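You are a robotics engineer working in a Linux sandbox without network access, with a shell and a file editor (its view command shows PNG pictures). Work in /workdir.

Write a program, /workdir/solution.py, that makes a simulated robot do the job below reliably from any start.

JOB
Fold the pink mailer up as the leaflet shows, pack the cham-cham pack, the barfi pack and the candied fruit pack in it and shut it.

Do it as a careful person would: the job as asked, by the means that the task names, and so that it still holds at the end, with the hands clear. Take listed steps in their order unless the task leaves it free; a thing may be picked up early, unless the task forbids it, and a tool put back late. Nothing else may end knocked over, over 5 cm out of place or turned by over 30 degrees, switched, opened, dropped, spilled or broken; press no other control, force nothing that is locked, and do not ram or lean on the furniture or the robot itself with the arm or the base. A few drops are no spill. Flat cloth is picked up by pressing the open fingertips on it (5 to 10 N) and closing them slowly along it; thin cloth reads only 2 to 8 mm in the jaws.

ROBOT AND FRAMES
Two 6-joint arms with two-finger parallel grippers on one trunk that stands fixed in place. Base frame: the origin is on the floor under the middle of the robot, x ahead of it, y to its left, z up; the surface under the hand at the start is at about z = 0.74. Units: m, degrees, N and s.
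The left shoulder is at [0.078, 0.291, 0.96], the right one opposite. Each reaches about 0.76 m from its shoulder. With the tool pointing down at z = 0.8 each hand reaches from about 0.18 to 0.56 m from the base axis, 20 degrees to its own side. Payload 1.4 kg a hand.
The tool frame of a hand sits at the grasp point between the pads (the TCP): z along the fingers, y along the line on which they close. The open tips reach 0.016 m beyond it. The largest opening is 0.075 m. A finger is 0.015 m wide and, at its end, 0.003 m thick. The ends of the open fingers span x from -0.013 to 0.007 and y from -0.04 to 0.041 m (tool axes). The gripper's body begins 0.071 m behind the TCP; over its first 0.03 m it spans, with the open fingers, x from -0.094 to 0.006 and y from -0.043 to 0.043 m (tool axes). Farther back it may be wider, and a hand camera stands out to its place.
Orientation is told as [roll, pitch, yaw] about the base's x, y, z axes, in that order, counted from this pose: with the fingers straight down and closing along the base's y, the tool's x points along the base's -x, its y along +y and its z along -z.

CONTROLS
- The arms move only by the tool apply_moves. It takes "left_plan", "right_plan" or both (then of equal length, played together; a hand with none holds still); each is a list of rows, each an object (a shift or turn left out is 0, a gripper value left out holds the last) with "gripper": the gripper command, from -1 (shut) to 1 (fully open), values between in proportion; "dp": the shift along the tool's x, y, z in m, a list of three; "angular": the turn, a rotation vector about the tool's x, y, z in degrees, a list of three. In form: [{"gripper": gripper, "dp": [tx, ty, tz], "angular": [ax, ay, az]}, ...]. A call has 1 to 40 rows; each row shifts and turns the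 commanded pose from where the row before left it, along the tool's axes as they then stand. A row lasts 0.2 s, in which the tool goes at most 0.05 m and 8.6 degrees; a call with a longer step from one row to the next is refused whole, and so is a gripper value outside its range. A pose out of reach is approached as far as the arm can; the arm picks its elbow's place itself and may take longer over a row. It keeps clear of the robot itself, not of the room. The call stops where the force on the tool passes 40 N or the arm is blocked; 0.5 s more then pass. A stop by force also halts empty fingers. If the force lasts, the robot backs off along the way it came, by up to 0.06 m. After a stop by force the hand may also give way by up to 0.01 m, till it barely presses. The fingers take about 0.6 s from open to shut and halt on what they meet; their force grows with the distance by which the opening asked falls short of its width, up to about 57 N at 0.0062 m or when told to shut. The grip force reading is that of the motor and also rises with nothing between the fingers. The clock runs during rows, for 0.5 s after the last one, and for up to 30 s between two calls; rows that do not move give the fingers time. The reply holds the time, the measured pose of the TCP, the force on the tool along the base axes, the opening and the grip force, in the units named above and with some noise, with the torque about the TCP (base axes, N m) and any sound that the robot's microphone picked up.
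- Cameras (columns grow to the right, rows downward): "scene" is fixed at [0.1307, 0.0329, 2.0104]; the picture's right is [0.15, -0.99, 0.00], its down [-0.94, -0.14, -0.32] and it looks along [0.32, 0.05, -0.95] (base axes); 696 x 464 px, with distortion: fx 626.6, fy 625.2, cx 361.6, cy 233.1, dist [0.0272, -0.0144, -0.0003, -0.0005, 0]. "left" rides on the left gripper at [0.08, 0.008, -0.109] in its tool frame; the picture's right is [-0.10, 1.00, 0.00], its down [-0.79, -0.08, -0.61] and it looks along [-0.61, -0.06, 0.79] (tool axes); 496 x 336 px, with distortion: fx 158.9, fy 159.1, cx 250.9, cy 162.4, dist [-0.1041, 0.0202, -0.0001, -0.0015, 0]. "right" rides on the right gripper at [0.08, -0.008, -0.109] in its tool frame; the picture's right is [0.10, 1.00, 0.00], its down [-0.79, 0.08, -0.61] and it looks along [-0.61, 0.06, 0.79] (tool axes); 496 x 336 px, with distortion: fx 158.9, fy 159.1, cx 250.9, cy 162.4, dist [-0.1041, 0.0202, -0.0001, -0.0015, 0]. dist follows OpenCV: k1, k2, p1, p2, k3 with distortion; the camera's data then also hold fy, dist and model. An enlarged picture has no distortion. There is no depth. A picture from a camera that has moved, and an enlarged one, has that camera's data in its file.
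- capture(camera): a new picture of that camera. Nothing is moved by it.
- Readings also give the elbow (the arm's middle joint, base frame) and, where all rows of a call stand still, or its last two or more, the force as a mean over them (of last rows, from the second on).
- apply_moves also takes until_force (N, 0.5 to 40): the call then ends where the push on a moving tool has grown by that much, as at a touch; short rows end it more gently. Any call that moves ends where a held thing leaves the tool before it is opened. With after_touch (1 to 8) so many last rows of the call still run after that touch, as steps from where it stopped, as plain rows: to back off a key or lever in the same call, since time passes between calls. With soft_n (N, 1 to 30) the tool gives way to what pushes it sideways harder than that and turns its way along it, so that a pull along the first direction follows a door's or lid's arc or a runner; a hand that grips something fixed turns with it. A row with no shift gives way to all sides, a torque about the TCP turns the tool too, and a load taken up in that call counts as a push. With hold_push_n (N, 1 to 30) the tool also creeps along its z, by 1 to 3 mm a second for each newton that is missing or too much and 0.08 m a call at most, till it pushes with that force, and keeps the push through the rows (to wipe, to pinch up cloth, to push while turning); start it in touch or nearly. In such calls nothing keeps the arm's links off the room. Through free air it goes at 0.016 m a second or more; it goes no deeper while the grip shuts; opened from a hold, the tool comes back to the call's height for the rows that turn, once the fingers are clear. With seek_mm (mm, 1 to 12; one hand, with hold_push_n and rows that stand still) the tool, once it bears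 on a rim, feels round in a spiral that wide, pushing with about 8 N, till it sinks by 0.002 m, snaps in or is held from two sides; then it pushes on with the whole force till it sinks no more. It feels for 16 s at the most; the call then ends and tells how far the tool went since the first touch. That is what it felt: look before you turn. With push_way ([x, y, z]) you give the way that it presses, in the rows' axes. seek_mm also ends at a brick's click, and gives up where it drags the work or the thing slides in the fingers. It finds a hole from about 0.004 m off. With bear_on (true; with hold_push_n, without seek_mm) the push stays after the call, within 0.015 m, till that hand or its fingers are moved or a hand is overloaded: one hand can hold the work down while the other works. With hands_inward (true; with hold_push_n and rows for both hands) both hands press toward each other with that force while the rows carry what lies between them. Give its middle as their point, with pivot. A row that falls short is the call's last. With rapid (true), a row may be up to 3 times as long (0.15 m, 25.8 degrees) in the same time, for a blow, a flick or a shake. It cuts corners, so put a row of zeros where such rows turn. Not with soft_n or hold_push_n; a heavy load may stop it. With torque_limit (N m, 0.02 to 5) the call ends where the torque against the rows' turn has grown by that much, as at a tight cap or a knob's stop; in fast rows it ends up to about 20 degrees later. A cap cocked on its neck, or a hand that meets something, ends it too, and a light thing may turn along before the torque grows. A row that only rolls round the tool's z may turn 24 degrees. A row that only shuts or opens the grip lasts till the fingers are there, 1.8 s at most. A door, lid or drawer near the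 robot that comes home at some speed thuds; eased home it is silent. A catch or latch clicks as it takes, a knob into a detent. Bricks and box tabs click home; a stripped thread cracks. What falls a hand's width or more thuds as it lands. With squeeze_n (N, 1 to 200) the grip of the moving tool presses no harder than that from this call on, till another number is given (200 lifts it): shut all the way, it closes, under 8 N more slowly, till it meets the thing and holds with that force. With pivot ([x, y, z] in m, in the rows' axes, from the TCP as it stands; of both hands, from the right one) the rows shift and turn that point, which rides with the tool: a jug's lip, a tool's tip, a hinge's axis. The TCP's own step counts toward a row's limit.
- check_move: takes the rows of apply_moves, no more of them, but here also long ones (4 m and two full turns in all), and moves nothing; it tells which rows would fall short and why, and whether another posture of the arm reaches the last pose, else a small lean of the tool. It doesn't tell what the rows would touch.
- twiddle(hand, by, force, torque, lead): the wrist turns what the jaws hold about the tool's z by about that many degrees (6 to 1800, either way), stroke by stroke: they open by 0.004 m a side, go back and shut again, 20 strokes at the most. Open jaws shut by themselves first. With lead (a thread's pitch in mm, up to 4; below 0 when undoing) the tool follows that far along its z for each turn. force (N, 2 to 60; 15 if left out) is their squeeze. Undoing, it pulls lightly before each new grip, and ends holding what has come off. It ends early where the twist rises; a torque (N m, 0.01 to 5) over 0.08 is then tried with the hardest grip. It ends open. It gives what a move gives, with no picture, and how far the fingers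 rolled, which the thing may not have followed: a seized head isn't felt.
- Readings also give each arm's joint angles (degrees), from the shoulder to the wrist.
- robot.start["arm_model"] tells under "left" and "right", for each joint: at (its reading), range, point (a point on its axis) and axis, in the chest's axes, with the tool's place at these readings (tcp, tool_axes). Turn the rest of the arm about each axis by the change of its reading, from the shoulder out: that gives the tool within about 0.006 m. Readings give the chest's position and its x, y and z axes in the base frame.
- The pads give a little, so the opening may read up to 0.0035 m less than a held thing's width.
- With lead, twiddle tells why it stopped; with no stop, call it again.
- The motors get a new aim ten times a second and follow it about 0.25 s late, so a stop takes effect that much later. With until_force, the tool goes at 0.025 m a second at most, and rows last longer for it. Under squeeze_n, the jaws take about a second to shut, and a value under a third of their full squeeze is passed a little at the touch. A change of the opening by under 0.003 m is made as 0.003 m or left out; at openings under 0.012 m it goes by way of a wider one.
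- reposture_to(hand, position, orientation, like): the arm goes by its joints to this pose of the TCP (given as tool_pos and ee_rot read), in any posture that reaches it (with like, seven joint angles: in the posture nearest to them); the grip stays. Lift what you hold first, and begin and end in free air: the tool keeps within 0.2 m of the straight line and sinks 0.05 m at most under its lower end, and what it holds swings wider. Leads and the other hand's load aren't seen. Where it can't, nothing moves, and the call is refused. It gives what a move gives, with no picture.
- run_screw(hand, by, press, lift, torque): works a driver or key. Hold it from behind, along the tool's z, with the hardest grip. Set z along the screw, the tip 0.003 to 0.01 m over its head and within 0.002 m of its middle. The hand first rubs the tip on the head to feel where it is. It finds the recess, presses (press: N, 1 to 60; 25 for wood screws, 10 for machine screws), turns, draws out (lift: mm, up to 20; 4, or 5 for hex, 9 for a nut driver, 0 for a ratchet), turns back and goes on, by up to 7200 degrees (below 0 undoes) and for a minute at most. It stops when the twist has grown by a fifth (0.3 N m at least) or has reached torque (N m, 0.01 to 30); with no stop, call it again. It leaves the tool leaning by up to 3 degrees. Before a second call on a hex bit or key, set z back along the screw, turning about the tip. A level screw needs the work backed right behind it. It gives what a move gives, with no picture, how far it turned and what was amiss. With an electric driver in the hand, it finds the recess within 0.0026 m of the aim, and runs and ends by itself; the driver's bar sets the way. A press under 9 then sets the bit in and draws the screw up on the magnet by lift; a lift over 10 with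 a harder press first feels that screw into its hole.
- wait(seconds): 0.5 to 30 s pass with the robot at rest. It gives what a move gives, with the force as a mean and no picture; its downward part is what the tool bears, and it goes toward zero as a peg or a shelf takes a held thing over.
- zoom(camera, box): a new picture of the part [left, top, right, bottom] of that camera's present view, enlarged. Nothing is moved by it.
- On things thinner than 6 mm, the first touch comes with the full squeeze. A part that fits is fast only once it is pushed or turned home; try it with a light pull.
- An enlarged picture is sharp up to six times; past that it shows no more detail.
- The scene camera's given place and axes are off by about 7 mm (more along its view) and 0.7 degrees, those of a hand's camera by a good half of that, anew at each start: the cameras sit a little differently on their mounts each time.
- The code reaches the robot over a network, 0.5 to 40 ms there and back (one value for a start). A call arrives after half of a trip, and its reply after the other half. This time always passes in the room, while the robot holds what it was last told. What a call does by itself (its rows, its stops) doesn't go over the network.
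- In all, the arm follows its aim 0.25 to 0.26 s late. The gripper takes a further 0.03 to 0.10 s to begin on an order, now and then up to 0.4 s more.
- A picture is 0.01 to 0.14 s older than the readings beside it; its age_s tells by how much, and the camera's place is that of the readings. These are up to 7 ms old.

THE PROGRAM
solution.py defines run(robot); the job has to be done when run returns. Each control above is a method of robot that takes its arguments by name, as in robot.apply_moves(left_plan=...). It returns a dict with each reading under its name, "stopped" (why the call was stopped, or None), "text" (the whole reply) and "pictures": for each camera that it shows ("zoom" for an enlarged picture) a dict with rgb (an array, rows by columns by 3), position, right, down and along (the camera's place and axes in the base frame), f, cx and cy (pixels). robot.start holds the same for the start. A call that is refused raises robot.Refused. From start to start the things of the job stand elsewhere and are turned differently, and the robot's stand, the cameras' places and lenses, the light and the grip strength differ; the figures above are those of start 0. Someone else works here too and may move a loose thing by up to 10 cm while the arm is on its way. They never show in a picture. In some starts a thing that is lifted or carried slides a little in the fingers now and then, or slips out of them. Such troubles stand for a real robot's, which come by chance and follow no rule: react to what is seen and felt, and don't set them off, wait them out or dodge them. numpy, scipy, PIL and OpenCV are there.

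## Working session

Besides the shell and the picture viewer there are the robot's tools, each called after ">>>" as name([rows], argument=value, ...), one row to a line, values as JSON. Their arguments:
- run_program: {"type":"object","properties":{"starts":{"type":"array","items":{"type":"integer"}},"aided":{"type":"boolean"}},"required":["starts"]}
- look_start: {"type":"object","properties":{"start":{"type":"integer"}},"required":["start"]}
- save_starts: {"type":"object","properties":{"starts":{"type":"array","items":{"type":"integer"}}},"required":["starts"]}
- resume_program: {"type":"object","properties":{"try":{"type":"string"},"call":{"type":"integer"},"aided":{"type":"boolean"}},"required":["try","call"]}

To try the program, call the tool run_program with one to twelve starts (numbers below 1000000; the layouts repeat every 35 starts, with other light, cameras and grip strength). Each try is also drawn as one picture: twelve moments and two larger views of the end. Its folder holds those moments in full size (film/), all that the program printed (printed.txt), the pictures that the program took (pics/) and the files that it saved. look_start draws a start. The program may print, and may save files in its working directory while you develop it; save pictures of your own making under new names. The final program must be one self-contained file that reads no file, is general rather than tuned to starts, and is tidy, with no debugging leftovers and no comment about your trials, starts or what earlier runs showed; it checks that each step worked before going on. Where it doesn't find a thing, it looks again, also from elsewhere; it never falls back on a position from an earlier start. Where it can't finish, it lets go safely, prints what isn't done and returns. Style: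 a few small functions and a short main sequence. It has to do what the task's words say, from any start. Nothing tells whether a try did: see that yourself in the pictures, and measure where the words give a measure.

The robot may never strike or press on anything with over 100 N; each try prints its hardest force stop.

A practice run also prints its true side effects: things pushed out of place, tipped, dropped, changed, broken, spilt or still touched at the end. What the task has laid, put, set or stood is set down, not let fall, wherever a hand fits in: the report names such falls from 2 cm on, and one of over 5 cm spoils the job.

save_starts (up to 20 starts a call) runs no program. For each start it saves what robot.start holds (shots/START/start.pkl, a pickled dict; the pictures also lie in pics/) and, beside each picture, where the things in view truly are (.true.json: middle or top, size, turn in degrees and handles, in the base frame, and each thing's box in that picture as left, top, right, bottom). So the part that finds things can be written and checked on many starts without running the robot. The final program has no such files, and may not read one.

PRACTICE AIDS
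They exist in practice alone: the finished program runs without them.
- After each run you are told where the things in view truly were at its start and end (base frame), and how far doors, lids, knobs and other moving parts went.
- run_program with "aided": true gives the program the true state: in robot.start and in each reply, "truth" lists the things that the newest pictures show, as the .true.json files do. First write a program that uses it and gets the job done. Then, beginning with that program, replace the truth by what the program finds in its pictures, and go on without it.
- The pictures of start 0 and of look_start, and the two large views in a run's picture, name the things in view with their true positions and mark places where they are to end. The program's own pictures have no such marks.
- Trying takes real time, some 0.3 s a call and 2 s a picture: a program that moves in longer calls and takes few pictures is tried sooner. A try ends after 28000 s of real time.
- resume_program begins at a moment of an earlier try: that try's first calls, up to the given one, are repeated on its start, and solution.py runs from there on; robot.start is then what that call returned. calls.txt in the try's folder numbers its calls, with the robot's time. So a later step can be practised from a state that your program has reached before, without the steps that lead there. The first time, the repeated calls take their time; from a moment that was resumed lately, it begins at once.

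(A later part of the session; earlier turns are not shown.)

```bash
cd /workdir; cat src/g_fold.py
```

```text
# ---------------------------------------------------------------- moving the mailer

def itinerary(work, frame):
    """Poses by which the flat blank gets from a pose to its first place: to where it has room to turn, round, and on."""
    turn = wrap(angle_of(work.front_site) - angle_of(frame))
    if abs(turn) <= 25:
        return [frame, work.front_site]
    turned = [rot((angle_of(frame) + share * turn) * Z) for share in np.linspace(0, 1, int(abs(turn) / 56) + 2)]
    return [frame] + [pose(work.turning_centre - r @ BLANK_CENTRE, r) for r in turned] + [work.front_site]


def finger_spots(hand, frames):
    """Points of the blank on a hand's side, well inside its outline, the farthest from its centre first."""
    inner = clearance(~footprint(flat(frames[0]), 5)) > 22
    outward = hand.side * blend(frames[0], frames[-1], 0.5)[1, :3]
    spots = [BLANK_CENTRE + CARD * Z + radius * outward for radius in range(140, 55, -10)]
    return [spot for spot in spots if inner[cell_of(place(frames[0], spot))]]


def drag(work):
    """Slide the flat blank a stage toward its first place under two fingertips."""
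    stages = itinerary(work, work.box.frame)[:3]
    frames = [blend(a, b, share) for a, b in zip(stages, stages[1:]) if max(gap(a, b)) > 4 for share in np.linspace(0, 1, 7)[1:]]
    frames = [stages[0]] + frames
    paths = {}
    for hand in work.rig.hands:
        for spot in finger_spots(hand, frames):
            paths[hand] = paths.get(hand) or leaning_in(hand, [place(frame, spot) for frame in frames])
        if not paths.get(hand):
            raise Failed("the mailer lies out of reach")
    slide(work.rig, paths, force=6)
    work.box = Box(frames[-1], work.box.angles)


def carry(work, goal):
    """Slide the mailer to a place by its upright front wall, turning it where it is nearer to the robot."""
    rig, hand = work.rig, work.rig.right
    point, halfway = work.box.local([35, -93, CARD / 2], "front"), blend(work.box.frame, goal, 0.5)
    halfway[0, 3] = min(work.box.frame[0, 3], goal[0, 3])
    start, *path = (lean(frame, point, 1, 10, 4, X) for frame in (work.box.frame, halfway, goal))
    rig.travel({hand: [over(start, 110), raised(start, 40)]}, grip={hand: 36})
    take_card(rig, {hand: start})
    rig.move({hand: path}, step=10, rest=1)
    work.box = Box(goal, work.box.angles)
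    rig.grip({hand: 30}, rest=2)
    rig.back_off([hand], up=60)


def bring(work, site):
    """Have the mailer stand at a place, give or take a little."""
    for _ in range(20):
        distance, angle = gap(work.box.frame, site)
        if distance < 16 and angle < 7:
            return
        work.perform({}, *((drag,) if work.box.angles["front"] < 60 else (carry, site)))
    raise Failed("the mailer could not be moved into place")


# ---------------------------------------------------------------- walls and ears

def pry(work, hand, edge, outward, camera, back, weight, roll, squeeze, shove):
    """Lift a flat panel by its cut edge: one fingertip stands on the card, the other pad grips the edge, the hand rolls."""
    rig, box = work.rig, work.box
    outward, camera = box.way(outward), box.way(camera)
    axis = np.cross(outward, Z)
    foot = box.at([*edge, CARD]) - 67 * outward
    fingers = -Z - slope(back) * axis * np.sign(axis @ camera)
    stance = raised(turn_about(foot, -3.5 * axis) @ aim(foot + 37.5 * outward, fingers, camera), 6 * np.sin(np.radians(back)))

    def standing(target, toe, push=0):
        torque = np.cross(foot - target[:3, 3], (toe - weight) * Z)
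        return target, np.r_[-(weight + toe) * Z - push * outward, torque / 1000]

    rig.travel({hand: [over(stance), raised(stance, 25)]}, grip={hand: 75})
    rig.move({hand: [stance, standing(stance, 4)]}, step=8)
    stance = pose(-4 * outward) @ stance
    rig.move({hand: standing(stance, 4)}, grip={hand: 0}, rest=4, squeeze_n=squeeze)
    rolled = [pose(-a * a / 300 * outward) @ turn_about(foot, a * axis) @ stance for a in np.linspace(3, roll, 7)]
    rolled = [target for target in rolled if hand.joints_for(target, hand.goal)[1] < 1] or rolled[:1]
    rig.move({hand: [standing(stance, 4, shove)] + [standing(target, -3, shove) for target in rolled]}, step=5)
    rig.move({hand: [rolled[-1], raised(rolled[-1], 4)]}, grip={hand: 75}, squeeze_n=200)
    rig.move({hand: raised(turn_about(foot, -roll * axis) @ rolled[-1], 70)})


def push_over(work, s, name, edge, stance, holder, weight, push, step):
    """While one hand holds the card down, a fingertip goes under a lifted panel and lays it far over till it is creased."""
    rig, box = work.rig, work.box
    hand, other = hand_on(rig, s)
    outward = np.cross(Z, PANELS[name][2])

    def on_panel(point, angle):
        return by_pad(stance(np.r_[point[:2], max(point[2], 1.75)], angle), box.way(outward), 26)

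    def swing(angles, push=0.0, seat=0.0):
        path = []
        for angle in angles:
            bent = box.bent({name: angle})
            force = bent.way(push * Z - seat * np.clip((60 - angle) / 30, 0, 1) * outward, name)
            path.append((on_panel(bent.local([*edge, 0] - 10 * outward, name), angle), force))
        return {hand: path, other: [(holder, -weight * Z - force * [1, 1, 0]) for _, force in path]}

    rim, angle = box.local([*edge, 0], name), box.angles[name]
    outside, under = (on_panel(rim + reach * outward - 12 * Z, angle) for reach in (10, -6))
    rig.travel({hand: [over(outside), raised(outside, 35)], other: [over(holder), raised(holder, 25)]}, grip={hand: 26, other: 0})
    rig.move({other: [holder, (holder, -weight * Z)]}, step=8)
    rig.move({hand: [outside, (under, box.way(-2.2 * outward))]}, step=8)
    rig.move(swing(np.linspace(angle + 4, 157, 12), push, 2), step=step)
    rig.robot.wait(seconds=8)
    rig.move(swing([140, 120, 100, 81]), step=12)
    rig.back_off(rig.hands, up=85)


def pry_front(work):
    roll, back, shove = (27, 12, 6) if work.box.angles["front"] < 5 else (35, 15, 5)
    pry(work, work.rig.right, (45, -109.3), -Y, X, back, 22, roll, 14, shove)


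def push_front(work):
    frame = work.box.frame
    push_over(work, 1, "front", (18, -109.3), lambda point, a: lean(frame, point, 1, 33, np.interp(a, [30, 100], [27, 10]), X),
              lowest(lean(frame, [-30, 16, CARD], -1, 32, -8)), weight=16, push=3.5, step=6)


def fold_front(work):
    """Raise the front wall."""
    work.look()
    pried = 0
    for _ in range(8):
        if work.box.angles["front"] > 68:
            return
        if pried == 0 or gap(work.box.frame, work.front_site)[0] > 40:
            bring(work, work.front_site)
        if work.box.angles["front"] < 13 or pried < 2:
            pried += work.perform({"front": min(work.box.angles["front"] + 9, 20)}, pry_front)
        else:
            work.perform({"front": 84}, push_front)
    raise Failed("the front wall does not stay up")


def push_back_ear(work, s):
    frame = work.box.frame
    push_over(work, s, ("back ear", s), (s * 133.5, 74), lambda point, a: lean(frame, point, s, np.clip(60 - a / 2, 12, 36), 5),
              lowest(lean(frame, [-s * 35, 80, CARD], -s, 22, 5)), weight=10, push=1.5, step=8)


def turn_front_ear(work, s):
    """Grip an ear of the upright front wall and swing it far in."""
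    rig, box, name = work.rig, work.box, ("front ear", s)
    hand, other = hand_on(rig, s)

    def on_ear(angle):
        return box.bent({name: angle, "front": (box.angles["front"] + 92) / 2}).panel(name) @ aim([s * 119, -76, 1.5], Y, -s * X)

    start, holder = box.angles[name], lowest(lean(box.frame, [-s * 130, 10, CARD], -s, 15, 0))
    while start < box.angles[name] + 24 and hand.posture_for(over(on_ear(start), 110)) is None:
        start += 4
    rig.travel({hand: [over(on_ear(start), 110), raised(on_ear(start), 45)], other: [over(holder), raised(holder, 25)]},
               grip={hand: 40 + start - box.angles[name], other: 0})
    rig.move({other: [holder, (holder, -10 * Z)]}, step=8)
    take_card(rig, {hand: on_ear(start)})
    rig.move({hand: [on_ear(angle) for angle in np.linspace(start, 160, 9)]}, step=8, rest=1)
    rig.robot.wait(seconds=8)
    rig.move({hand: [on_ear(angle) for angle in (140, 120, 97)]}, step=12)
    rig.grip({hand: 25}, rest=2)
    rig.back_off(rig.hands, up=80)


def fold_ear(work, name):
    """Crease an ear so that it stays turned in."""
    kind, s = name
    for _ in range(4):
        if np.greater(gap(work.box.frame, work.ear_site), (22, 8)).any():
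            bring(work, work.ear_site)
        if kind == "back ear" and work.box.angles[name] < 20:
            work.perform({name: 10}, pry, hand_on(work.rig, s)[0], (s * 133.5, 74), s * X, -Y, 10, 19, 26, 12, 2)
        work.perform({name: 94}, push_back_ear if kind == "back ear" else turn_front_ear, s)
        if work.box.angles[name] > 70:
            return
    raise Failed(f"a {kind} does not stay turned in")


def fold_ears(work):
    """Crease all four ears."""
    work.box = work.box.bent({("front ear", 1): 8, ("front ear", -1): 8})
    for name in (("back ear", 1), ("back ear", -1), ("front ear", 1), ("front ear", -1)):
        fold_ear(work, name)


def on_back_ear(box, s, angle, pitch, along, out):
    """Fingertip pose on a back ear with the back wall at an angle."""
    return lean(box.frame, box.bent({"back": angle}).local([s * 85, 51.5 + along, out + 1.5], "back"), s, 0, pitch)


def raising(box, target, moment, weight=5):
    """Station that turns the back wall with a moment (N mm) while it presses its crease onto the table."""
    force = -weight * Z
    torque = (np.cross(box.at([0, 51.5, 1.5]) - target[:3, 3], force) @ box.way(X) + moment) * box.way(X)
    return target, np.r_[force, torque / 1000]


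def on_side(frame, s):
    """Fingertip pose that holds both ears of a side, or its finished wall."""
    return lean(frame, [s * 85, 10, 18], s, 0, 42)


def raise_back(work):
    """Raise the back wall by its ears, hand over hand, and shift the mailer to its next place on the way.

    The left hand ends holding both left ears, with the wall a little short of square so that the sides' tops clear it.
    """
    rig, box, there = work.rig, work.box, Box(work.tray_site, work.box.angles)
    left, right = rig.hands
    start, half = box.angles["back"], max(box.angles["back"], 45)

    def first(box, angle):
        return on_back_ear(box, -1, angle, angle, 24, 28)

    def second(box, angle):
        return on_back_ear(box, 1, angle, angle - 37, 30, 33)

    rig.travel({left: [over(first(box, start), 110), first(box, start) @ pose(-40 * Z)]}, grip={left: 36})
    take_card(rig, {left: first(box, start)})
    turns = ((10, 250), (20, 350), (30, 250), (half, 180))
    rig.move({left: [raising(box, first(box, angle), moment) for angle, moment in turns if angle >= start]}, step=7, rest=1)
    ear = second(box.following(left), half)
    rig.travel({right: [over(ear @ pose(-45 * Z), 120), ear @ pose(-45 * Z)]}, grip={right: 36})
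    take_card(rig, {right: ear})
    rig.move({left: raising(there, first(there, half), 90, 2), right: raising(there, second(there, half), 90, 2)}, step=6, rest=2)
    work.box = there
    rig.move({left: first(there, half), right: raising(there, second(there, half), 170)}, grip={left: 36}, rest=1)
    rig.back_off([left], 40)
    rig.travel({left: lean(there.frame, [-140, -15, 115], -1, 10, 35)})
    rig.move({right: [raising(there, second(there, angle), 170) for angle in np.linspace(half, 88, 6)]}, step=7, rest=1)
    work.box = there.bent({"back": 88}).following(right)
    ears = on_side(work.box.frame, -1)
    rig.travel({left: ears @ pose(-55 * Z)}, grip={left: 36})
    take_card(rig, {left: ears})
    rig.move({right: right.tips(right.goal)}, grip={right: 25}, rest=2)
    rig.back_off([right], 50)


def roll_side(work, s):
    """Lift a side from the table, roll it over the ears and press its tab home, while the other hand holds the far side."""
    rig, box = work.rig, work.box
    hand, other = hand_on(rig, s)
    hold, clicks = other.tips(other.goal), rig.clicks

    def at(point, out=0, force=(0, 0), opening=0):
        target = lean(box.frame, [s * point[0], -6, point[1]], s, out, 33) @ pose(5 * X)
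        target = target @ pose(np.sign(target[:3, 1] @ box.way(s * X)) * opening / 2 * Y)
        return target, box.way([s * force[0], 0, force[1]]), opening

    def lifting(angle, push):
        bend = max(angle, 67)
        point = polar(polar(polar((88.3, 1.5), 122, angle), -17, bend), 5, bend - 90)
        force = polar(polar((0, 0), push, angle + 90), -np.interp(angle, [20, 60], [2.5, 0]), angle)
        return at(point, np.interp(angle, [60, 95], [32, 22]), force)

    def topping(angle, push, opening, out):
        return at(polar(polar((86.5, 60), 45, angle), 3.5, angle - 90), out, polar((0, 0), push, angle + 90), opening)

    def tucking(angle, push, out):
        point = polar(polar((82, 59.5), 42, angle), 1.5, angle - 90)
        return at(point, out, polar((0, 0), push, angle + 90), 96 - point[0])

    rig.travel({hand: at((215, 90), 32)[0]}, grip={hand: 0})
    rig.move({other: turn_about(box.at([-s * 88, 0, 0]), box.way(-s * 8 * Y)) @ hold, hand: at((228, 40), 32)}, step=15, rest=1)
    rig.move({hand: [at((222, 16), 32), at((200, 14), 32)]}, step=12)
    rig.move({other: (hold, -5 * Z), hand: lifting(17, 1.5)}, step=8)
    rig.move({hand: [lifting(*a) for a in ((25, 2), (35, 1.5), (50, 1.2), (65, 1.2), (80, 1.2), (92, 1.2))]}, step=12)
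    rig.move({hand: [topping(*a) for a in ((100, 3, 0, 20), (115, 4.5, 0, 18), (135, 3, 0, 15), (135, 3, 45, 15),
                                           (150, 2.5, 52, 12), (165, 2.5, 56, 10), (180, 2.5, 58, 10))]}, step=6)
    rig.move({hand: [tucking(*a) for a in ((190, 3, 10), (205, 3, 10), (220, 2.5, 8), (235, 2.5, 6), (250, 2.5, 3),
                                           (258, 2.5, 0))]}, step=5, rest=1)
    rig.move({hand: at((86, 25))[0]}, rest=1)
    rig.grip({hand: 0}, rest=4)
    for squeeze in (6, 6, 4, 8):
        if rig.clicks == clicks:
            stroke_down(rig, hand, at((86, 27))[0], at((86, 10))[0], squeeze)
    rig.grip({hand: 22}, rest=2, squeeze_n=200)
    rig.back_off([hand], 72)


def stroke_down(rig, hand, high, low, squeeze):
    """Squeeze a rolled side lightly, which holds its tab over the slot, and stroke it down."""
    rig.grip({hand: 18}, rest=2)
    rig.move({hand: high}, rest=1)
    rig.grip({hand: 0}, rest=5, squeeze_n=squeeze)
    rig.move({hand: [(high, -6 * Z), (low, -10 * Z), (low, -10 * Z), low]}, step=3)


def press_top(work, s):
    """Press a rolled side fully home with the fingertips' edge across its top."""
    rig, hand = work.rig, hand_on(work.rig, s)[0]
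    top = lean(work.box.frame, [s * 83, -8, 62], s, -3, 10, s * X)
    rig.travel({hand: [over(top, 120), raised(top, 18)]}, grip={hand: 0})
    rig.move({hand: [top, (top, -13 * Z)]}, step=6, rest=3)
    rig.back_off([hand], up=45)


def rolled(s):
    return {(name, s): 90 for name in ("outer", "top", "inner", "front ear", "back ear")}


TRAY = {"front": 90, "back": 90} | rolled(1) | rolled(-1)


def fold_right_side(work):
    """Raise the back wall and roll the right side, which locks it."""
    rig = work.rig
    for _ in range(3):
        if work.attempt(raise_back):
            work.look({"back": 88}, [rig.right])
            if work.box.angles["back"] > 75:
                break
            release(rig)
        work.look({"back": 45})
    else:
        raise Failed("the back wall could not be held up")
    roll_side(work, 1)
    rig.move({rig.left: rig.left.tips(rig.left.goal)}, grip={rig.left: 30}, rest=2)
    rig.back_off([rig.left], 55, 30)
    work.box = work.box.bent(rolled(1))
    work.look({"back": 90, ("outer", 1): 90})
    if min(work.box.angles["back"], work.box.angles["outer", 1]) < 75:
        raise Failed("the right side has come undone")
    press_top(work, 1)


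def fold_left_side(work):
    """Hold the finished right side and roll the left one."""
    rig = work.rig
    wall = on_side(work.box.frame, 1)
    rig.travel({rig.right: [over(wall @ pose(-72 * Z), 110), wall @ pose(-72 * Z)]}, grip={rig.right: 36})
    rig.move({rig.right: wall}, step=12)
    rig.grip({rig.right: 0})
    roll_side(work, -1)
    rig.move({rig.right: wall}, grip={rig.right: 30}, rest=2)
    rig.back_off([rig.right], 72, 20)
    work.box = work.box.bent(TRAY)
    work.look({("outer", 1): 90, ("outer", -1): 90})
    if min(work.box.angles["outer", s] for s in (1, -1)) < 75:
        raise Failed("a side has come undone")
    press_top(work, -1)
    work.box = work.box.bent(TRAY)
    work.look()
```

```bash
cd /workdir; cat src/h_lid.py; cat dev/hooks.py; cat tools/build.sh tools/brief.sh tools/pry.py
```

```text
# ---------------------------------------------------------------- the lid

LID_SITE = on_table(462, -10, -89)


def on_wing(box, s, angle, back=0):
    return box.bent({("wing", s): angle}).panel(("wing", s)) @ aim([s * 108, 167, 1.5], [-s, -0.8, 0], -Y) @ pose(-back * Z)


def across_wing(box, s, u, front, opening):
    """Station with the jaws across a wing's crease, one finger in front of the wing and one behind the lid."""
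    return box.frame @ aim([s * u, front + opening / 2, 116], [-s, 0, -0.8], -Z), (), opening


def crease_wings(work):
    """Grip both wings, carry the mailer out by them, swing each past square, then pinch both flat onto the lid."""
    rig, box = work.rig, work.box
    there = Box(LID_SITE, box.angles)
    sides = {hand: -hand.side for hand in rig.hands}

    def both(stations, **options):
        rig.move({hand: stations(s) for hand, s in sides.items()}, **options)

    start = {s: box.angles["wing", s] for s in (1, -1)}
    rig.travel({hand: on_wing(box, s, start[s], 50) for hand, s in sides.items()}, grip=dict.fromkeys(sides, 40))
    take_card(rig, {hand: on_wing(box, s, start[s]) for hand, s in sides.items()})
    both(lambda s: [on_wing(Box(blend(box.frame, there.frame, share), box.angles), s, start[s] + share * (80 - start[s]))
                    for share in np.linspace(0, 1, 9)[1:]], step=10, rest=2)
    work.box = there
    for swings in ((0, 14, 28), (14, 0, -14, -28)):
        both(lambda s: [on_wing(there, s, 90 + s * swing) for swing in swings], step=12, rest=1)
        rig.robot.wait(seconds=7)
    both(lambda s: [on_wing(there, s, angle) for angle in (80 - 15 * s, 70)], step=15)
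    rig.grip(dict.fromkeys(sides, 24), rest=2)
    both(lambda s: [on_wing(there, s, 70, 35), pose(there.way(s * 35 * X)) @ on_wing(there, s, 60, 35),
                    across_wing(there, s, 120, 20, 38)], rest=1)
    both(lambda s: [across_wing(there, s, *at) for at in ((92, 20, 38), (76, 20, 38), (62, 21, 36), (50, 24, 32))], step=6, rest=1)
    both(lambda s: across_wing(there, s, 48, 45, 9), step=4, rest=7)
    both(lambda s: [across_wing(there, s, *at) for at in ((50, 24, 32), (76, 20, 38), (130, 20, 38))], step=10)


def fold_wings(work):
    """Crease the lid's wings so that they stand square to it."""
    for _ in range(3):
        work.perform({("wing", 1): 93, ("wing", -1): 93, "lid": 0}, crease_wings)
        if min(work.box.angles["wing", s] for s in (1, -1)) > 78:
            return
    raise Failed("the lid's wings do not stay folded")


def on_flap(box, angle, back=0):
    return box.bent({"flap": angle}).panel("flap") @ aim([51, 240, 1.5], [-slope(70), -1, 0], Y) @ pose(-back * Z)


def astride(box, lid, along, pitch, opening, load=(0, 0), off=0):
    """Station with the back fingertip on the lid, so far from its hinge, and the front one toward the flap."""
    turn = rot(pitch * X)
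    tip = box.bent({"lid": lid}).local([12, 109.5 + along, -off], "lid") - turn @ Y * opening / 2
    return box.frame @ pose(tip, turn @ aim(Z, [-slope(42), 0, -1], X)[:3, :3]), box.way([0, *load]), opening


def crease_flap(work):
    """Grip the flap from the side and bend it square; it springs back by almost half."""
    rig, box, hand = work.rig, work.box, work.rig.right
    there, start = Box(LID_SITE, box.angles), box.angles["flap"]
    rig.travel({hand: pose(box.way(15 * X)) @ on_flap(box, start + 8, 45)}, grip={hand: 44})
    take_card(rig, {hand: [on_flap(box, start + 4, 35), on_flap(box, start)]})
    rig.move({hand: on_flap(there, start)}, step=10)
    work.box = there
    rig.move({hand: [(on_flap(there, angle), -5 * Z) for angle in np.linspace(start, 96, 6)]}, step=8, rest=2)
    rig.robot.wait(seconds=7)
    rig.move({hand: [on_flap(there, 80), on_flap(there, 60)]}, step=12)
    rig.grip({hand: 24}, rest=2)
    rig.move({hand: on_flap(there, 60, 70)})


def fold_flap(work):
    """Crease the tuck flap."""
    for _ in range(3):
        work.perform({"flap": 56, "lid": 0}, crease_flap)
        if work.box.angles["flap"] > 40:
            return
    raise Failed("the flap does not stay folded")


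def tuck_in(work):
    """Push the flap past square with the front fingertip, wedge it against the lid and lead it in behind the front wall."""
    rig, box, hand = work.rig, work.box, work.rig.right

    def pushing(lid, flap, force):
        tip = box.bent({"lid": lid, "flap": flap}).local([0, 250, 0], "flap")
        return astride(box, 0, tip[2] - 56.5, 0, 48, (0, -force), off=tip[1] - 5)

    def wedging(lid, flap, on_flap_at, on_lid_at, load):
        bent = box.bent({"lid": lid, "flap": flap})
        chord = bent.local([0, 209 - on_lid_at, 0], "lid") - bent.local([0, 209 + on_flap_at, 0], "flap")
        return astride(box, lid, 99.5 - on_lid_at, np.degrees(np.arctan2(chord[2], chord[1])), np.linalg.norm(chord), load)

    first = pushing(0, 55, 0)[0]
    rig.travel({hand: raised(first, 55)}, grip={hand: 48})
    rig.move({hand: raised(first, 12)}, step=12)
    rig.move({hand: [pushing(*at) for at in ((0, 58, 0), (6, 75, 1.8), (10, 90, 3.5), (11, 102, 3.5), (12, 112, 3))]}, step=6, rest=1)
    rig.move({hand: [wedging(*at) for at in (
        (16, 112, 42, 22, (-1.2, -3.5)), (22, 112, 42, 24, (-2, -4)), (30, 112, 41, 26, (-1.8, -4)),
        (42, 112, 40, 28, (-1.2, -4.2)), (54, 112, 40, 28, (-1, -4.2)), (62, 112, 38, 30, (-1, -4.2)),
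        (70, 110, 33, 36, (-1, -4.2)))]}, step=6, rest=1)
    rig.move({hand: [astride(box, lid, 63, pitch, opening, (-1, -force)) for lid, pitch, opening, force in (
        (72, 12, 46, 5), (74, -12, 48, 5.5), (82, -12, 48, 6), (90, -12, 48, 9))]}, step=5, rest=3)
    rig.back_off([hand], up=60)


def press_lid(work):
    """Press the lid home near its front edge."""
    rig, hand = work.rig, work.rig.right
    spot = lowest(lean(work.box.frame, [8, -28, 61], 1, 22, 0, X))
    rig.travel({hand: [over(spot, 140), raised(spot, 45)]}, grip={hand: 0})
    rig.move({hand: [(spot, -2 * Z), (spot, -10 * Z)]}, step=6, rest=10)
    rig.back_off([hand], up=50)


def shut_lid(work):
    """Shut the lid with its wings and flap inside the walls."""
    for _ in range(4):
        work.attempt(tuck_in if work.box.angles["lid"] < 68 else press_lid)
        work.box = work.box.bent({"flap": 90, ("wing", 1): 92, ("wing", -1): 92})
        work.look({"lid": 88})
        if work.box.angles["lid"] > 86:
            return
    raise Failed("the lid does not stay shut")


# ---------------------------------------------------------------- the job

STEPS = [make_room, fold_front, fold_ears, fold_right_side, fold_left_side, pack_all, fold_wings, fold_flap, shut_lid]


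def run(robot):
    rig, steps = Rig(robot), list(STEPS)
    try:
        work = Work(rig)
        while steps:
            steps[0](work)
            steps.pop(0)
    except (Failed, robot.Refused) as error:
        release(rig)
        print(f"Stopped: {error}. Not done:", ", ".join(step.__name__.replace("_", " ") for step in steps))


# ---- dev hooks
import pickle, json, time, os, builtins, traceback, sys
np.set_printoptions(precision=1, suppress=True, linewidth=200)
_log = open('log.txt', 'w') if 'NOLOG' not in globals() else None
def log(*a, **k):
    builtins.print(*[round(float(x), 2) if isinstance(x, (float, np.floating)) else x for x in a], **k, file=_log, flush=True)
SHORT = {'front wall': 'F', 'back wall': 'B', 'lid': 'L', 'tuck flap': 'T'}
NAMES = {'front wall': 'front', 'back wall': 'back', 'lid': 'lid', 'tuck flap': 'flap'}
for _s, _k in (('left', -1), ('right', 1)):
    for _n, _m, _c in (('front ear', 'front ear', 'fe'), ('back ear', 'back ear', 'be'), ('lid wing', 'wing', 'w'), ('outer wall', 'outer', 'o'), ('wall top', 'top', 't'), ('inner wall', 'inner', 'i')):
        NAMES[f'{_s} {_n}'] = (_m, _k); SHORT[f'{_s} {_n}'] = _s[0] + _c
KEY = {NAMES[n]: SHORT[n] for n in NAMES}
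class G: work = None; spy = None; shift = np.eye(4); looks = 0; first = {}
class Spy:
    """counts calls, keeps truth"""
    def __init__(s, robot, n=0):
        s._r = robot; s.start = robot.start; s.Refused = robot.Refused; s.n = n; s.truth = {}; s.fresh = {}; s.clock = 0; s.force = {}; s.note(robot.start); G.spy = s
    def note(s, r):
        if r.get('truth'): s.fresh = {t['name'].replace('pink mailer ', ''): t for t in r['truth']}; s.truth.update(s.fresh)
        s.clock = r.get('clock', s.clock)
        for h in ('left', 'right'): s.force[h] = np.array(r.get(h + '_ft_force', s.force.get(h, np.zeros(3))))
        if r.get('stopped'): log('  STOP', s.n, r['stopped'][:200])
        for line in r.get('text', '').split('\n'):
            if any(w in line.lower() for w in ('sound', 'click', 'thud', 'short', 'heard')): log('  TEXT', s.n, line[:260])
    def __getattr__(s, name):
        if name.startswith('_'): raise AttributeError(name)
        def f(**k):
            try: r = getattr(s._r, name)(**k)
            except s.Refused as e:
                log('  REFUSED', s.n, str(e)[:300]); raise
            s.n += 1; s.note(r); return r
        return f
def true_frame(t): return on_table(t['centre'][0]*1000, t['centre'][1]*1000, t['yaw'])
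def tbox(t=None, f=None):
    t, f = t or G.spy.truth, f or t or G.spy.fresh
    if 'pink mailer' not in t: return None
    m = t['pink mailer']; yaw = [m['yaw']]
    for n, off in (('back wall', 0), ('front wall', 180), ('right outer wall', -90), ('left outer wall', 90)):
        if n in f and 'pink mailer' in f: yaw.append(m['yaw'] + wrap(np.degrees(np.arctan2(f[n]['axis'][1], f[n]['axis'][0])) - off - m['yaw']))
    return Box(G.shift @ on_table(m['centre'][0]*1000, m['centre'][1]*1000, np.mean(yaw)), {NAMES[n]: v['now'] for n, v in t.items() if n in NAMES})
def diff(a, b, m=360): e = inverse(b) @ a; return np.r_[e[:2, 3], (angle_of(e) + m/2) % m - m/2]
def xy(f): return f'[{f[0,3]:.0f} {f[1,3]:.0f} y{angle_of(f):.0f}]'
def angs(b): return ' '.join(f'{KEY[n]}{a:.0f}' for n, a in b.angles.items() if n in KEY and abs(a) > 0.6)
def tr():
    b = tbox()
    if b is None: return ''
    m = G.spy.truth['pink mailer']
    return f"{xy(b.frame)}{'' if m['tilt'] == 0 else ' t%d' % m['tilt']} " + angs(b)
def tpacks():
    b = tbox(); out = ''
    for n, t in G.spy.truth.items():
        if 'pack' in n:
            p = place(G.shift, np.array(t['centre']) * 1000); l = place(inverse(b.frame), p)
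            out += f" {n[:4]}" + (f"in{l.round()}y{wrap(t['yaw'] - angle_of(b.frame)):.0f}" if abs(l[0]) < 90 and abs(l[1]) < 60 else f"{p.round()}y{t['yaw']:.0f}") + (f"t{t['tilt']}" if t['tilt'] else '')
    return out
def caller():
    f = sys._getframe(2)
    while f.f_code.co_name in ('travel', 'grip', 'back_off', 'both', '<genexpr>', '<dictcomp>', '_move'): f = f.f_back
    return f'{f.f_code.co_name}:{f.f_lineno}'
_move0 = Rig.move
def _move(rig, plans, *a, **k):
    try: return _move0(rig, plans, *a, **k)
    finally:
        if G.work is not None:
            out = f'#{G.spy.n} t{G.spy.clock:.0f} {caller()} '; box = (tbox() or G.work.box).frame
            for h in plans:
                p = h.tips()[:3, 3]; e = p - h.tips(h.goal)[:3, 3]
                out += f'{h.name[0]}{place(inverse(box), p).round().astype(int).tolist()} e{(e @ box[:3, :3]).round().astype(int).tolist()} r{gap(h.tips(), h.tips(h.goal))[1]:.0f} w{h.width:.1f} '.replace(',', '')
            log(out + '| ' + tr())
Rig.move = _move
def pack_view(v):
    return v.lens, cv2.imencode('.jpg', v.rgb, [1, 96, cv2.IMWRITE_JPEG_SAMPLING_FACTOR, cv2.IMWRITE_JPEG_SAMPLING_FACTOR_444])[1], v.name, v.q, v.frame, v.gain
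def unpack_view(lens, jpg, name, q, frame, gain):
    v = View(dict(lens, rgb=cv2.imdecode(jpg, 1)), name, q); v.frame, v.gain = frame, gain; return v
_view0 = View.__init__
def _view(v, picture, *a):
    _view0(v, picture, *a); v.rgb = np.ascontiguousarray(np.asarray(picture['rgb'])[..., :3]).astype(np.uint8)
View.__init__ = _view
def dump(kind, views, **more):
    if _log is None: return
    pickle.dump(dict(views=[pack_view(v) for v in views], truth=G.spy.truth, fresh=G.spy.fresh, shift=G.shift, **more), open(f'{kind}_{G.spy.n:03d}.pkl', 'wb'))
def undump(path):
    d = pickle.load(open(path, 'rb')); d['views'] = [unpack_view(*v) for v in d['views']]; return d
_fit0 = fit_box
def fit_box(views, box, names=(), *a, **k):
    t0 = time.process_time(); found, agreed = _fit0(views, box, names, *a, **k)
    if _log:
        b = tbox(); dump('look', views, frame=box.frame, angles=box.angles, names=names)
        log(f'LOOK #{G.spy.n} agreed {agreed:.2f} {xy(found.frame)} moved', diff(found.frame, box.frame), *(['err', diff(found.frame, b.frame)] if b else []),
            *[f'{KEY[n]}{found.angles[n]:.0f}' + (f'/{b.angles[n]:.0f}' if b else '') for n in names], f'cpu{time.process_time() - t0:.1f}', tpacks() if b else '')
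    return found, agreed
_fitp0 = fit_pack
def fit_pack(views, pack, frame, *a, **k):
    found, agreed = _fitp0(views, pack, frame, *a, **k)
    if _log:
        t = G.spy.truth.get(pack.name)
        if len(views) < 10: dump('pack', views, frame=frame, name=pack.name)
        log(f'PACK #{G.spy.n} {pack.name[:5]} agreed {agreed:.2f} {xy(found)}', *(['err', diff(found, G.shift @ true_frame(t), 90)] if t else []))
    return found, agreed
_attempt0 = Work.attempt
def _attempt(work, action, *a, **k):
    def logged(*a):
        try: return action(*a)
        except Exception as e: log('FAILED', action.__name__, type(e).__name__, str(e)[:200]); raise
    log('TRY', action.__name__, *[x.name if hasattr(x, 'name') else xy(x) if getattr(x, 'shape', 0) == (4, 4) else x for x in a[:2]])
    return _attempt0(work, logged, *a, **k)
Work.attempt = _attempt
_cal0 = calibrate
def calibrate(rig):
    blank, views = _cal0(rig)
    if _log:
        if 'pink mailer' in G.spy.truth: G.shift = np.eye(4); G.shift = blank @ inverse(tbox().frame)
        log('CAL', xy(blank), 'shift', diff(G.shift @ on_table(400, 0, 0), on_table(400, 0, 0)), 't', G.spy.clock, [h.offsets for h in rig.hands])
    return blank, views
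def save(work, tag):
    rig = work.rig
    d = {k: v for k, v in work.__dict__.items() if k not in ('rig', 'box', 'loose', 'views', 'packed')}
    pk = lambda ps: [{k: v for k, v in p.__dict__.items() if k not in ('colour', 'shaded')} for p in ps]
    pickle.dump(dict(n=G.spy.n, truth=G.spy.truth, shift=G.shift, hands=[h.__dict__ for h in rig.hands], rig={k: v for k, v in rig.__dict__.items() if k not in ('left', 'right', 'hands', 'robot')},
                     work=d, box=(work.box.frame, work.box.angles), loose=pk(work.loose), views=[pack_view(v) for v in work.views]), open(f'ck_{tag}.pkl', 'wb'))
    log('CHECKPOINT', tag, 'call', G.spy.n, 't', G.spy.clock, f'cpu{time.process_time():.0f}')
def load_rig(robot, d):
    rig = Rig.__new__(Rig); rig.__dict__.update(d['rig']); rig.hands = (Hand.__new__(Hand), Hand.__new__(Hand))
    for h, v in zip(rig.hands, d['hands']): h.__dict__.update(v)
    rig.left, rig.right = rig.hands; rig.robot = Spy(robot, d['n']); rig.robot.truth = dict(d['truth'], **rig.robot.truth); G.shift = d['shift']
    return rig
def load(robot, path):
    d = pickle.load(open('/workdir/runs/' + path, 'rb'))
    work = Work.__new__(Work); work.__dict__.update(d['work']); work.rig = load_rig(robot, d); work.box = Box(*d['box']); work.views = [unpack_view(*v) for v in d['views']]
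    work.loose = []
    if 'edge' in d['work']: work.brink = GRID[..., 0] <= work.edge + 10
    for p in packs():
        for v in d['loose']:
            if v['name'] == p.name: p.frame = v['frame']; work.loose.append(p)
    G.work = work
    return work
def sites(work): return f'edge {GRID[0,work.brink[0],0].max()-10} front {xy(work.front_site)} ear {xy(work.ear_site)} tray {xy(work.tray_site)} turn {work.turning_centre[:2].round()}'
RESUME, UNTIL = None, None
def run(robot):
    t0 = time.time(); names = [s.__name__ for s in STEPS]; steps = list(STEPS); rig = None
    try:
        if RESUME:
            work = load(robot, f'{RESUME[0]}/ck_{RESUME[1]}.pkl'); steps = steps[names.index(RESUME[1]):]; rig = work.rig
        else:
            rig = Rig(Spy(robot)); G.work = work = Work(rig)
        log('SITES', sites(work))
        for step in steps:
            save(work, step.__name__)
            if step.__name__ == UNTIL: break
            step(work)
        log('END', G.spy.clock, tr(), tpacks() if tbox() else '')
    except (Failed, robot.Refused) as e:
        log('GIVEN UP', G.spy.n, e, '|', ' > '.join(f'{f.name}:{f.lineno}' for f in traceback.extract_tb(e.__traceback__))); release(rig); print('given up:', e)
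    except Exception: log(traceback.format_exc()); print('crash')
    log('real', time.time() - t0, 'cpu', time.process_time())
#!/bin/bash
# build.sh <exp files>: dev build
cd /workdir; cat src/*.py dev/hooks.py "$@" > solution.py; python3 -m py_compile solution.py
#!/bin/bash
# brief.sh run: looks, tries and failures of a run
grep -E "LOOK|TRY|FAILED|STOP|TEXT|REFUSED|GIVEN|real|CHECKPOINT|END|Error|File" /workdir/runs/$1/log.txt | sed -E 's/ cpu[0-9.]+ .*//; s/agreed //; s/ +/ /g' | cut -c1-${2:-150}
import glob,re,sys
for run in sorted(glob.glob('/workdir/runs/'+sys.argv[1])):
    L=open(run+'/log.txt').read().split('\n'); out=''
    cal=[l for l in L if l.startswith('CAL')]
    for i,l in enumerate(L):
        if l.startswith('TRY pry_front' if len(sys.argv)<3 else 'TRY pry '):
            M=[m for m in L[i+1:i+12] if ' pry:' in m][:6]
            if len(M)<6: continue
            g=lambda m:re.search(r'e\[(.*?)\] r(\d+) w([\d.]+)',m).groups()
            key='F' if len(sys.argv)<3 else '[rl]be'
            a=lambda m:(re.findall(' '+key+r'(-?\d+)',m.split('|')[1]) or ['0'])[-1]
            out+=f' | e[{g(M[2])[0]}] w{float(g(M[2])[2]):.0f}>{float(g(M[3])[2]):.0f} {a(M[3])}>{a(M[5])}'
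    print(run[14:].replace('start',''),out[:170])
```

```bash
cd /workdir; python3 tools/pry.py '06[89]*'; python3 tools/pry.py '06[89]*' ears; grep -n -A14 "TRY pry_front" runs/069_start13/log.txt | head -60 | cut -c1-220; grep CAL runs/069_start*/log.txt | cut -c1-200
```

```text
068_0  | e[5 -11 -4] w65>33 8>8 | e[6 -12 -5] w63>54 45>17
068_1  | e[3 -13 -5] w64>62 30>9 | e[4 -13 -5] w63>60 39>15 | e[5 -13 -4] w61>53 51>22
068_10  | e[4 -13 -5] w65>56 7>7 | e[5 -12 -6] w63>54 43>16
068_19  | e[4 -7 -4] w66>57 28>11 | e[6 -8 -5] w65>53 49>20
068_21  | e[3 -12 -4] w67>64 31>10 | e[4 -14 -5] w64>53 45>19
068_27  | e[5 -10 -6] w68>61 32>11 | e[4 -8 -6] w64>53 49>20
068_28  | e[5 -7 -3] w65>62 30>9 | e[6 -9 -4] w64>53 45>19
068_31  | e[6 -11 -5] w66>64 31>10 | e[8 -10 -5] w67>60 50>20
068_7  | e[-2 -13 -5] w67>64 31>9 | e[-2 -13 -5] w65>54 40>16
068_9  | e[0 -14 -5] w64>61 30>10 | e[1 -14 -7] w62>53 50>20
069_0  | e[5 -12 -5] w65>60 30>9 | e[4 -12 -5] w63>54 44>17
069_10  | e[3 -12 -4] w66>47 9>9 | e[3 -12 -4] w63>54 45>18
069_11  | e[-3 -14 -6] w65>58 29>10 | e[-2 -13 -5] w64>57 40>16
069_12  | e[3 -13 -4] w70>65 32>10 | e[3 -15 -5] w66>55 46>19
069_13  | e[4 -7 -3] w74>47 0>0 | e[2 -8 -4] w71>42 0>0 | e[4 -7 -4] w73>39 0>0 | e[3 -8 -3] w72>0 0>0 | e[3 -7 -3] w70>41 0>0 | e[4 -8 -4] w71>37 0>0 | e[4 -8 -4] w71>41 0>0 | 
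069_15  | e[2 -13 -5] w65>63 31>10 | e[4 -13 -4] w64>59 43>17 | e[3 -13 -4] w63>53 49>22
069_27  | e[5 -10 -5] w68>64 33>11 | e[6 -9 -5] w65>53 49>20
069_28  | e[6 -9 -4] w65>62 30>9 | e[8 -9 -5] w63>55 46>19
069_29  | e[3 -9 -5] w67>60 29>11 | e[5 -9 -5] w64>53 49>20
069_3  | e[4 -13 -3] w67>64 32>10 | e[4 -11 -3] w65>57 48>20
069_32  | e[4 -12 -5] w67>63 31>9 | e[6 -12 -5] w65>54 45>18
069_7  | e[-3 -13 -5] w67>51 11>11 | e[-2 -13 -5] w64>54 41>16
068_0  | e[4 -5 -3] w66>35 12>12 | e[-3 -3 -1] w67>46 14>12
068_1  | e[5 -5 -3] w66>53 31>13 | e[-3 -5 -1] w65>22 12>12
068_10  | e[4 -4 -3] w64>50 30>12 | e[-3 -6 -4] w66>57 34>12
068_19  | e[4 -5 -3] w66>56 33>12 | e[-3 -4 0] w67>58 35>13
068_21  | e[5 -4 -4] w65>55 32>11 | e[-4 -5 -3] w65>56 33>12
068_27  | e[4 -3 -3] w66>54 33>12 | e[-3 -4 -1] w66>55 32>12
068_28  | e[7 -4 -2] w65>53 32>12 | e[-3 -5 0] w67>59 36>13
068_31  | e[4 -4 -1] w66>62 25>6 | e[-2 -6 -2] w67>52 13>13
068_7  | e[4 -4 -1] w66>52 31>12 | e[-5 -4 -3] w62>12 4>7
068_9  | e[5 -5 -4] w66>54 30>11 | e[-3 -4 -2] w65>54 32>11
069_0  | e[3 -5 -4] w66>54 31>12 | e[-4 -4 -1] w67>50 12>12
069_10  | e[5 -6 -4] w63>30 1>1 | e[-4 -6 -4] w66>47 29>12
069_11  | e[4 -5 -3] w65>49 10>10 | e[-4 -6 -1] w66>37 13>13
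069_12  | e[3 -4 -3] w67>58 34>12 | e[-5 -7 -6] w64>50 28>11
069_13 
069_15  | e[5 -2 -1] w66>17 13>13 | e[-4 -4 -3] w68>59 34>12
069_27  | e[4 -5 -4] w65>56 33>11 | e[-5 -5 -2] w64>56 34>13
069_28  | e[6 -5 -2] w64>51 30>12 | e[-5 -6 0] w65>57 35>12
069_29  | e[3 -4 -3] w67>58 34>12 | e[-4 -5 -1] w67>44 13>13
069_3  | e[4 -6 -2] w66>58 33>12 | e[-5 -4 -5] w64>54 32>12
069_32  | e[5 -6 -4] w63>53 31>11 | e[-4 -5 -3] w65>49 12>12
069_7  | e[4 -4 -1] w66>43 12>12 | e[-5 -3 -2] w64>55 32>11
43:TRY pry_front
44-#67 t109 pry:1296 r[44 -78 27] e[-2 -1 0] r0 w74.9 | [399 11 y-90] 
45-#68 t112 pry:1297 r[52 -82 -3] e[6 -5 -5] r2 w74.9 | [399 11 y-90] 
46-#69 t114 pry:1299 r[50 -79 -1] e[4 -7 -3] r2 w74.2 | [398 11 y-90] 
47-#70 t117 pry:1302 r[46 -59 12] e[0 7 -5] r2 w47.4 | [398 11 y-90] 
48-#71 t119 pry:1303 r[47 -71 23] e[0 -3 2] r2 w74.9 | [399 12 y-90] 
49-#72 t120 pry:1304 r[46 -71 74] e[-1 0 1] r0 w74.9 | [399 12 y-90] 
50-#73 t123 look:880 l[-168 39 234] e[1 2 4] r1 w0.0 r[173 41 233] e[1 3 3] r1 w0.0 | [399 12 y-90] 
51-LOOK #75 agreed 0.98 [401 11 y-90] moved [-0.5 -0.8  0. ] err [1.4 1.9 0. ] F0/0 cpu0.3  cham[ 516. -288.  752.]y-175 barf[458. 438. 750.]y-160 cand[ 544. -215.  750.]y4
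52:TRY pry_front
53-#76 t126 pry:1296 r[45 -82 28] e[-1 -4 1] r0 w74.9 | [399 12 y-90] 
54-#77 t130 pry:1297 r[50 -85 -2] e[3 -7 -4] r2 w74.9 | [399 12 y-90] 
55-#78 t132 pry:1299 r[49 -81 -2] e[2 -8 -4] r2 w71.0 | [398 12 y-90] 
56-#79 t134 pry:1302 r[45 -60 12] e[-2 7 -5] r2 w41.9 | [398 12 y-90] 
57-#80 t137 pry:1303 r[46 -74 24] e[-1 -6 3] r2 w74.9 | [399 12 y-90] 
58-#81 t138 pry:1304 r[45 -72 75] e[-2 0 2] r0 w74.9 | [399 12 y-90] 
59-#82 t141 look:880 l[-169 38 234] e[0 2 4] r1 w0.0 r[170 40 229] e[-1 2 -1] r0 w0.0 | [399 12 y-90] 
60-LOOK #84 agreed 0.98 [401 10 y-90] moved [ 0.3 -0.   0. ] err [1.6 1.9 0. ] F0/0 cpu0.3  cham[ 516. -288.  752.]y-175 barf[458. 438. 750.]y-160 cand[ 544. -215.  750.]y4
61:TRY pry_front
62-#85 t144 pry:1296 r[46 -80 28] e[-1 -2 1] r1 w74.9 | [399 12 y-90] 
63-#86 t148 pry:1297 r[52 -83 -2] e[5 -5 -4] r2 w74.9 | [399 12 y-90] 
64-#87 t149 pry:1299 r[51 -80 -2] e[4 -7 -4] r2 w73.3 | [398 12 y-90] 
65-#88 t152 pry:1302 r[47 -57 11] e[0 11 -6] r2 w38.7 | [399 12 y-90] 
66-#89 t155 pry:1303 r[44 -72 23] e[-3 -3 2] r2 w74.6 | [400 12 y-90] 
67-#90 t156 pry:1304 r[45 -73 75] e[-2 0 2] r0 w74.6 | [400 12 y-90] 
68-#91 t158 look:880 l[-169 33 233] e[-1 -2 3] r0 w0.0 r[173 39 231] e[1 1 1] r0 w0.0 | [400 12 y-90] 
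69-LOOK #93 agreed 0.98 [401 10 y-90] moved [ 0.   0.8 -0.1] err [1.7 1.7 0.2] F0/0 cpu0.3  cham[ 516. -288.  752.]y-175 barf[458. 438. 750.]y-160 cand[ 544. -215.  750.]y4
70:TRY pry_front
71-#94 t162 pry:1296 r[45 -80 27] e[-2 -2 0] r0 w74.9 | [400 12 y-90] 
72-#95 t166 pry:1297 r[52 -85 -3] e[5 -7 -5] r2 w74.9 | [400 12 y-90] 
73-#96 t167 pry:1299 r[50 -81 -1] e[3 -8 -3] r2 w72.3 | [399 12 y-90] 
74-#97 t172 pry:1302 r[46 -42 4] e[-1 25 -13] r5 w0.0 | [398 12 y-90] 
75-#98 t174 pry:1303 r[46 -72 24] e[-1 -5 3] r2 w74.9 | [398 12 y-90] 
76-#99 t176 pry:1304 r[44 -70 75] e[-3 0 2] r0 w74.9 | [398 12 y-90] 
77-#100 t178 look:880 l[-169 36 234] e[0 -1 4] r0 w0.0 r[172 42 233] e[1 2 3] r1 w0.0 | [398 12 y-90] 
78-LOOK #102 agreed 0.98 [400 11 y-90] moved [-0.2 -1.3 -0.1] err [1.3 2.4 0.1] F0/0 cpu0.3  cham[ 516. -288.  752.]y-175 barf[458. 438. 750.]y-160 cand[ 544. -215.  750.]y4
79:TRY pry_front
80-#103 t182 pry:1296 r[44 -81 27] e[-2 -4 0] r0 w74.9 | [398 12 y-90] 
81-#104 t185 pry:1297 r[51 -85 -3] e[5 -7 -5] r2 w74.9 | [398 12 y-90] 
82-#105 t187 pry:1299 r[49 -81 -1] e[3 -7 -3] r2 w70.4 | [398 12 y-90] 
83-#106 t190 pry:1302 r[46 -60 11] e[-1 7 -6] r2 w41.3 | [398 12 y-90] 
84-#107 t192 pry:1303 r[45 -76 24] e[-1 -7 2] r2 w74.9 | [399 12 y-90] 
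85-#108 t193 pry:1304 r[45 -73 74] e[-1 -1 1] r0 w74.9 | [399 12 y-90] 
86-#109 t196 look:880 l[-169 33 232] e[-1 -2 2] r0 w0.0 r[170 38 234] e[-1 0 4] r1 w0.0 | [399 12 y-90] 
87-LOOK #111 agreed 0.98 [400 11 y-90] moved [-0.5  0.2  0. ] err [0.9 1.7 0.1] F0/0 cpu0.2  cham[ 516. -288.  752.]y-175 barf[458. 438. 750.]y-160 cand[ 544. -215.  750.]y4
88:TRY pry_front
89-#112 t199 pry:1296 r[45 -81 27] e[-1 -3 0] r0 w74.9 | [399 12 y-90] 
90-#113 t203 pry:1297 r[51 -85 -2] e[5 -7 -4] r2 w74.9 | [399 12 y-90] 
91-#114 t204 pry:1299 r[50 -81 -2] e[4 -8 -4] r2 w71.4 | [398 12 y-90] 
92-#115 t207 pry:1302 r[46 -58 11] e[0 10 -7] r2 w37.4 | [398 12 y-90] 
93-#116 t210 pry:1303 r[42 -69 25] e[-3 -1 4] r1 w74.9 | [398 12 y-90] 
94-#117 t211 pry:1304 r[44 -71 76] e[-2 0 3] r0 w74.9 | [398 12 y-90] 
95-#118 t214 look:880 l[-170 34 232] e[0 -2 2] r0 w0.0 r[173 40 231] e[2 1 1] r0 w0.0 | [398 12 y-90] 
96-LOOK #120 agreed 0.98 [400 11 y-90] moved [0.5 0.  0. ] err [1.3 2.7 0.1] F0/0 cpu0.2  cham[ 516. -288.  752.]y-175 barf[458. 438. 750.]y-160 cand[ 544. -215.  750.]y4
97:TRY pry_front
98-#121 t217 pry:1296 r[46 -80 27] e[-1 -3 0] r0 w74.9 | [398 12 y-90] 
99-#122 t220 pry:1297 r[52 -84 -2] e[6 -7 -4] r2 w74.9 | [398 12 y-90] 
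100-#123 t222 pry:1299 r[51 -81 -2] e[4 -8 -4] r2 w71.0 | [398 12 y-90] 
101-#124 t225 pry:1302 r[47 -60 11] e[0 8 -6] r2 w41.3 | [398 12 y-90] 
102-#125 t227 pry:1303 r[46 -73 23] e[0 -4 2] r2 w74.9 | [399 12 y-90] 
runs/069_start0/log.txt:CAL [465 50 y37] shift [-0.9  1.3 -0.2] t 36.0 [array([-0.2, -0.6,  1.2, -0.8,  0.1,  0.4]), array([ 0.2, -0.2,  0.5, -0.4,  0.2,  0.5])]
runs/069_start10/log.txt:CAL [361 67 y-30] shift [-9.1  3.9  1.5] t 34.7 [array([-1.9,  0.1,  1.7,  2. , -2.8,  1.7]), array([ 1.3, -0. ,  0.6, -0.7,  0.9,  1.8])]
runs/069_start11/log.txt:CAL [286 -2 y-103] shift [-6.9 -1.6 -0.1] t 34.0 [array([-0.3, -0.8,  1.3, -0.2, -2. , -3. ]), array([-0.3,  0. ,  0.7,  0.9, -0.1, -0.7])]
runs/069_start12/log.txt:CAL [477 -121 y18] shift [-10.7   1.2  -0.3] t 34.8 [array([ 0.7,  0.1,  0.2,  2.7,  2. , -4. ]), array([ 0.1, -0.2,  1.1,  1.6,  0. , -2.6])]
runs/069_start13/log.txt:CAL [421 66 y-124] shift [-0.3 10.   1.3] t 33.7 [array([-1.2, -0.3,  0.9,  1.5,  1.2, -1.7]), array([ 2.1,  0.3,  0.1, -2.7,  1.8, -0.9])]
runs/069_start15/log.txt:CAL [330 33 y-91] shift [-2.1  4.1  0.4] t 34.4 [array([-0.7, -0.4,  1.1,  0.2,  0.2, -5.8]), array([ 1.6, -0.2, -0. , -0.8,  3. , -1.3])]
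runs/069_start27/log.txt:CAL [515 24 y70] shift [-3.3 -1.3 -0.7] t 34.1 [array([ 0.7, -0.6,  1.2, -0.9,  1.5,  1.4]), array([-0.4, -0.1,  0.9,  0.5,  0.6,  0.9])]
runs/069_start28/log.txt:CAL [341 121 y-89] shift [7.4 2.6 0.2] t 33.2 [array([ 0.5, -0.6,  1.1, -2.6,  3.1, -0.3]), array([ 0.8, -0.4,  0.2, -3.2,  0.7, -3.8])]
runs/069_start29/log.txt:CAL [466 43 y55] shift [1.  2.4 0.2] t 34.0 [array([-0.8, -0.5,  1.2, -1.2, -2. , -1.7]), array([-0.4, -0.1,  0.4, -1. , -1.7,  0.7])]
runs/069_start3/log.txt:CAL [406 -26 y165] shift [-6.   2.2  0.3] t 34.2 [array([-0.2, -0.5,  1. ,  0.5, -0.5, -2.6]), array([-0.1, -0.3,  1.1,  0.1, -0.6,  1.7])]
runs/069_start32/log.txt:CAL [343 96 y-122] shift [-9.2  4.5  1.2] t 34.0 [array([-0.7, -0.2,  0.7,  3. ,  0.9,  6.8]), array([ 0.9,  0.1,  0.8, -0.5, -1.5, -4.6])]
runs/069_start7/log.txt:CAL [305 -180 y-62] shift [2.3 0.9 0. ] t 35.1 [array([ 0.7, -0.2,  0.3, -1.6,  2.1,  1. ]), array([-0.3, -0.1,  0.5, -1.1, -0.6,  1.3])]
```

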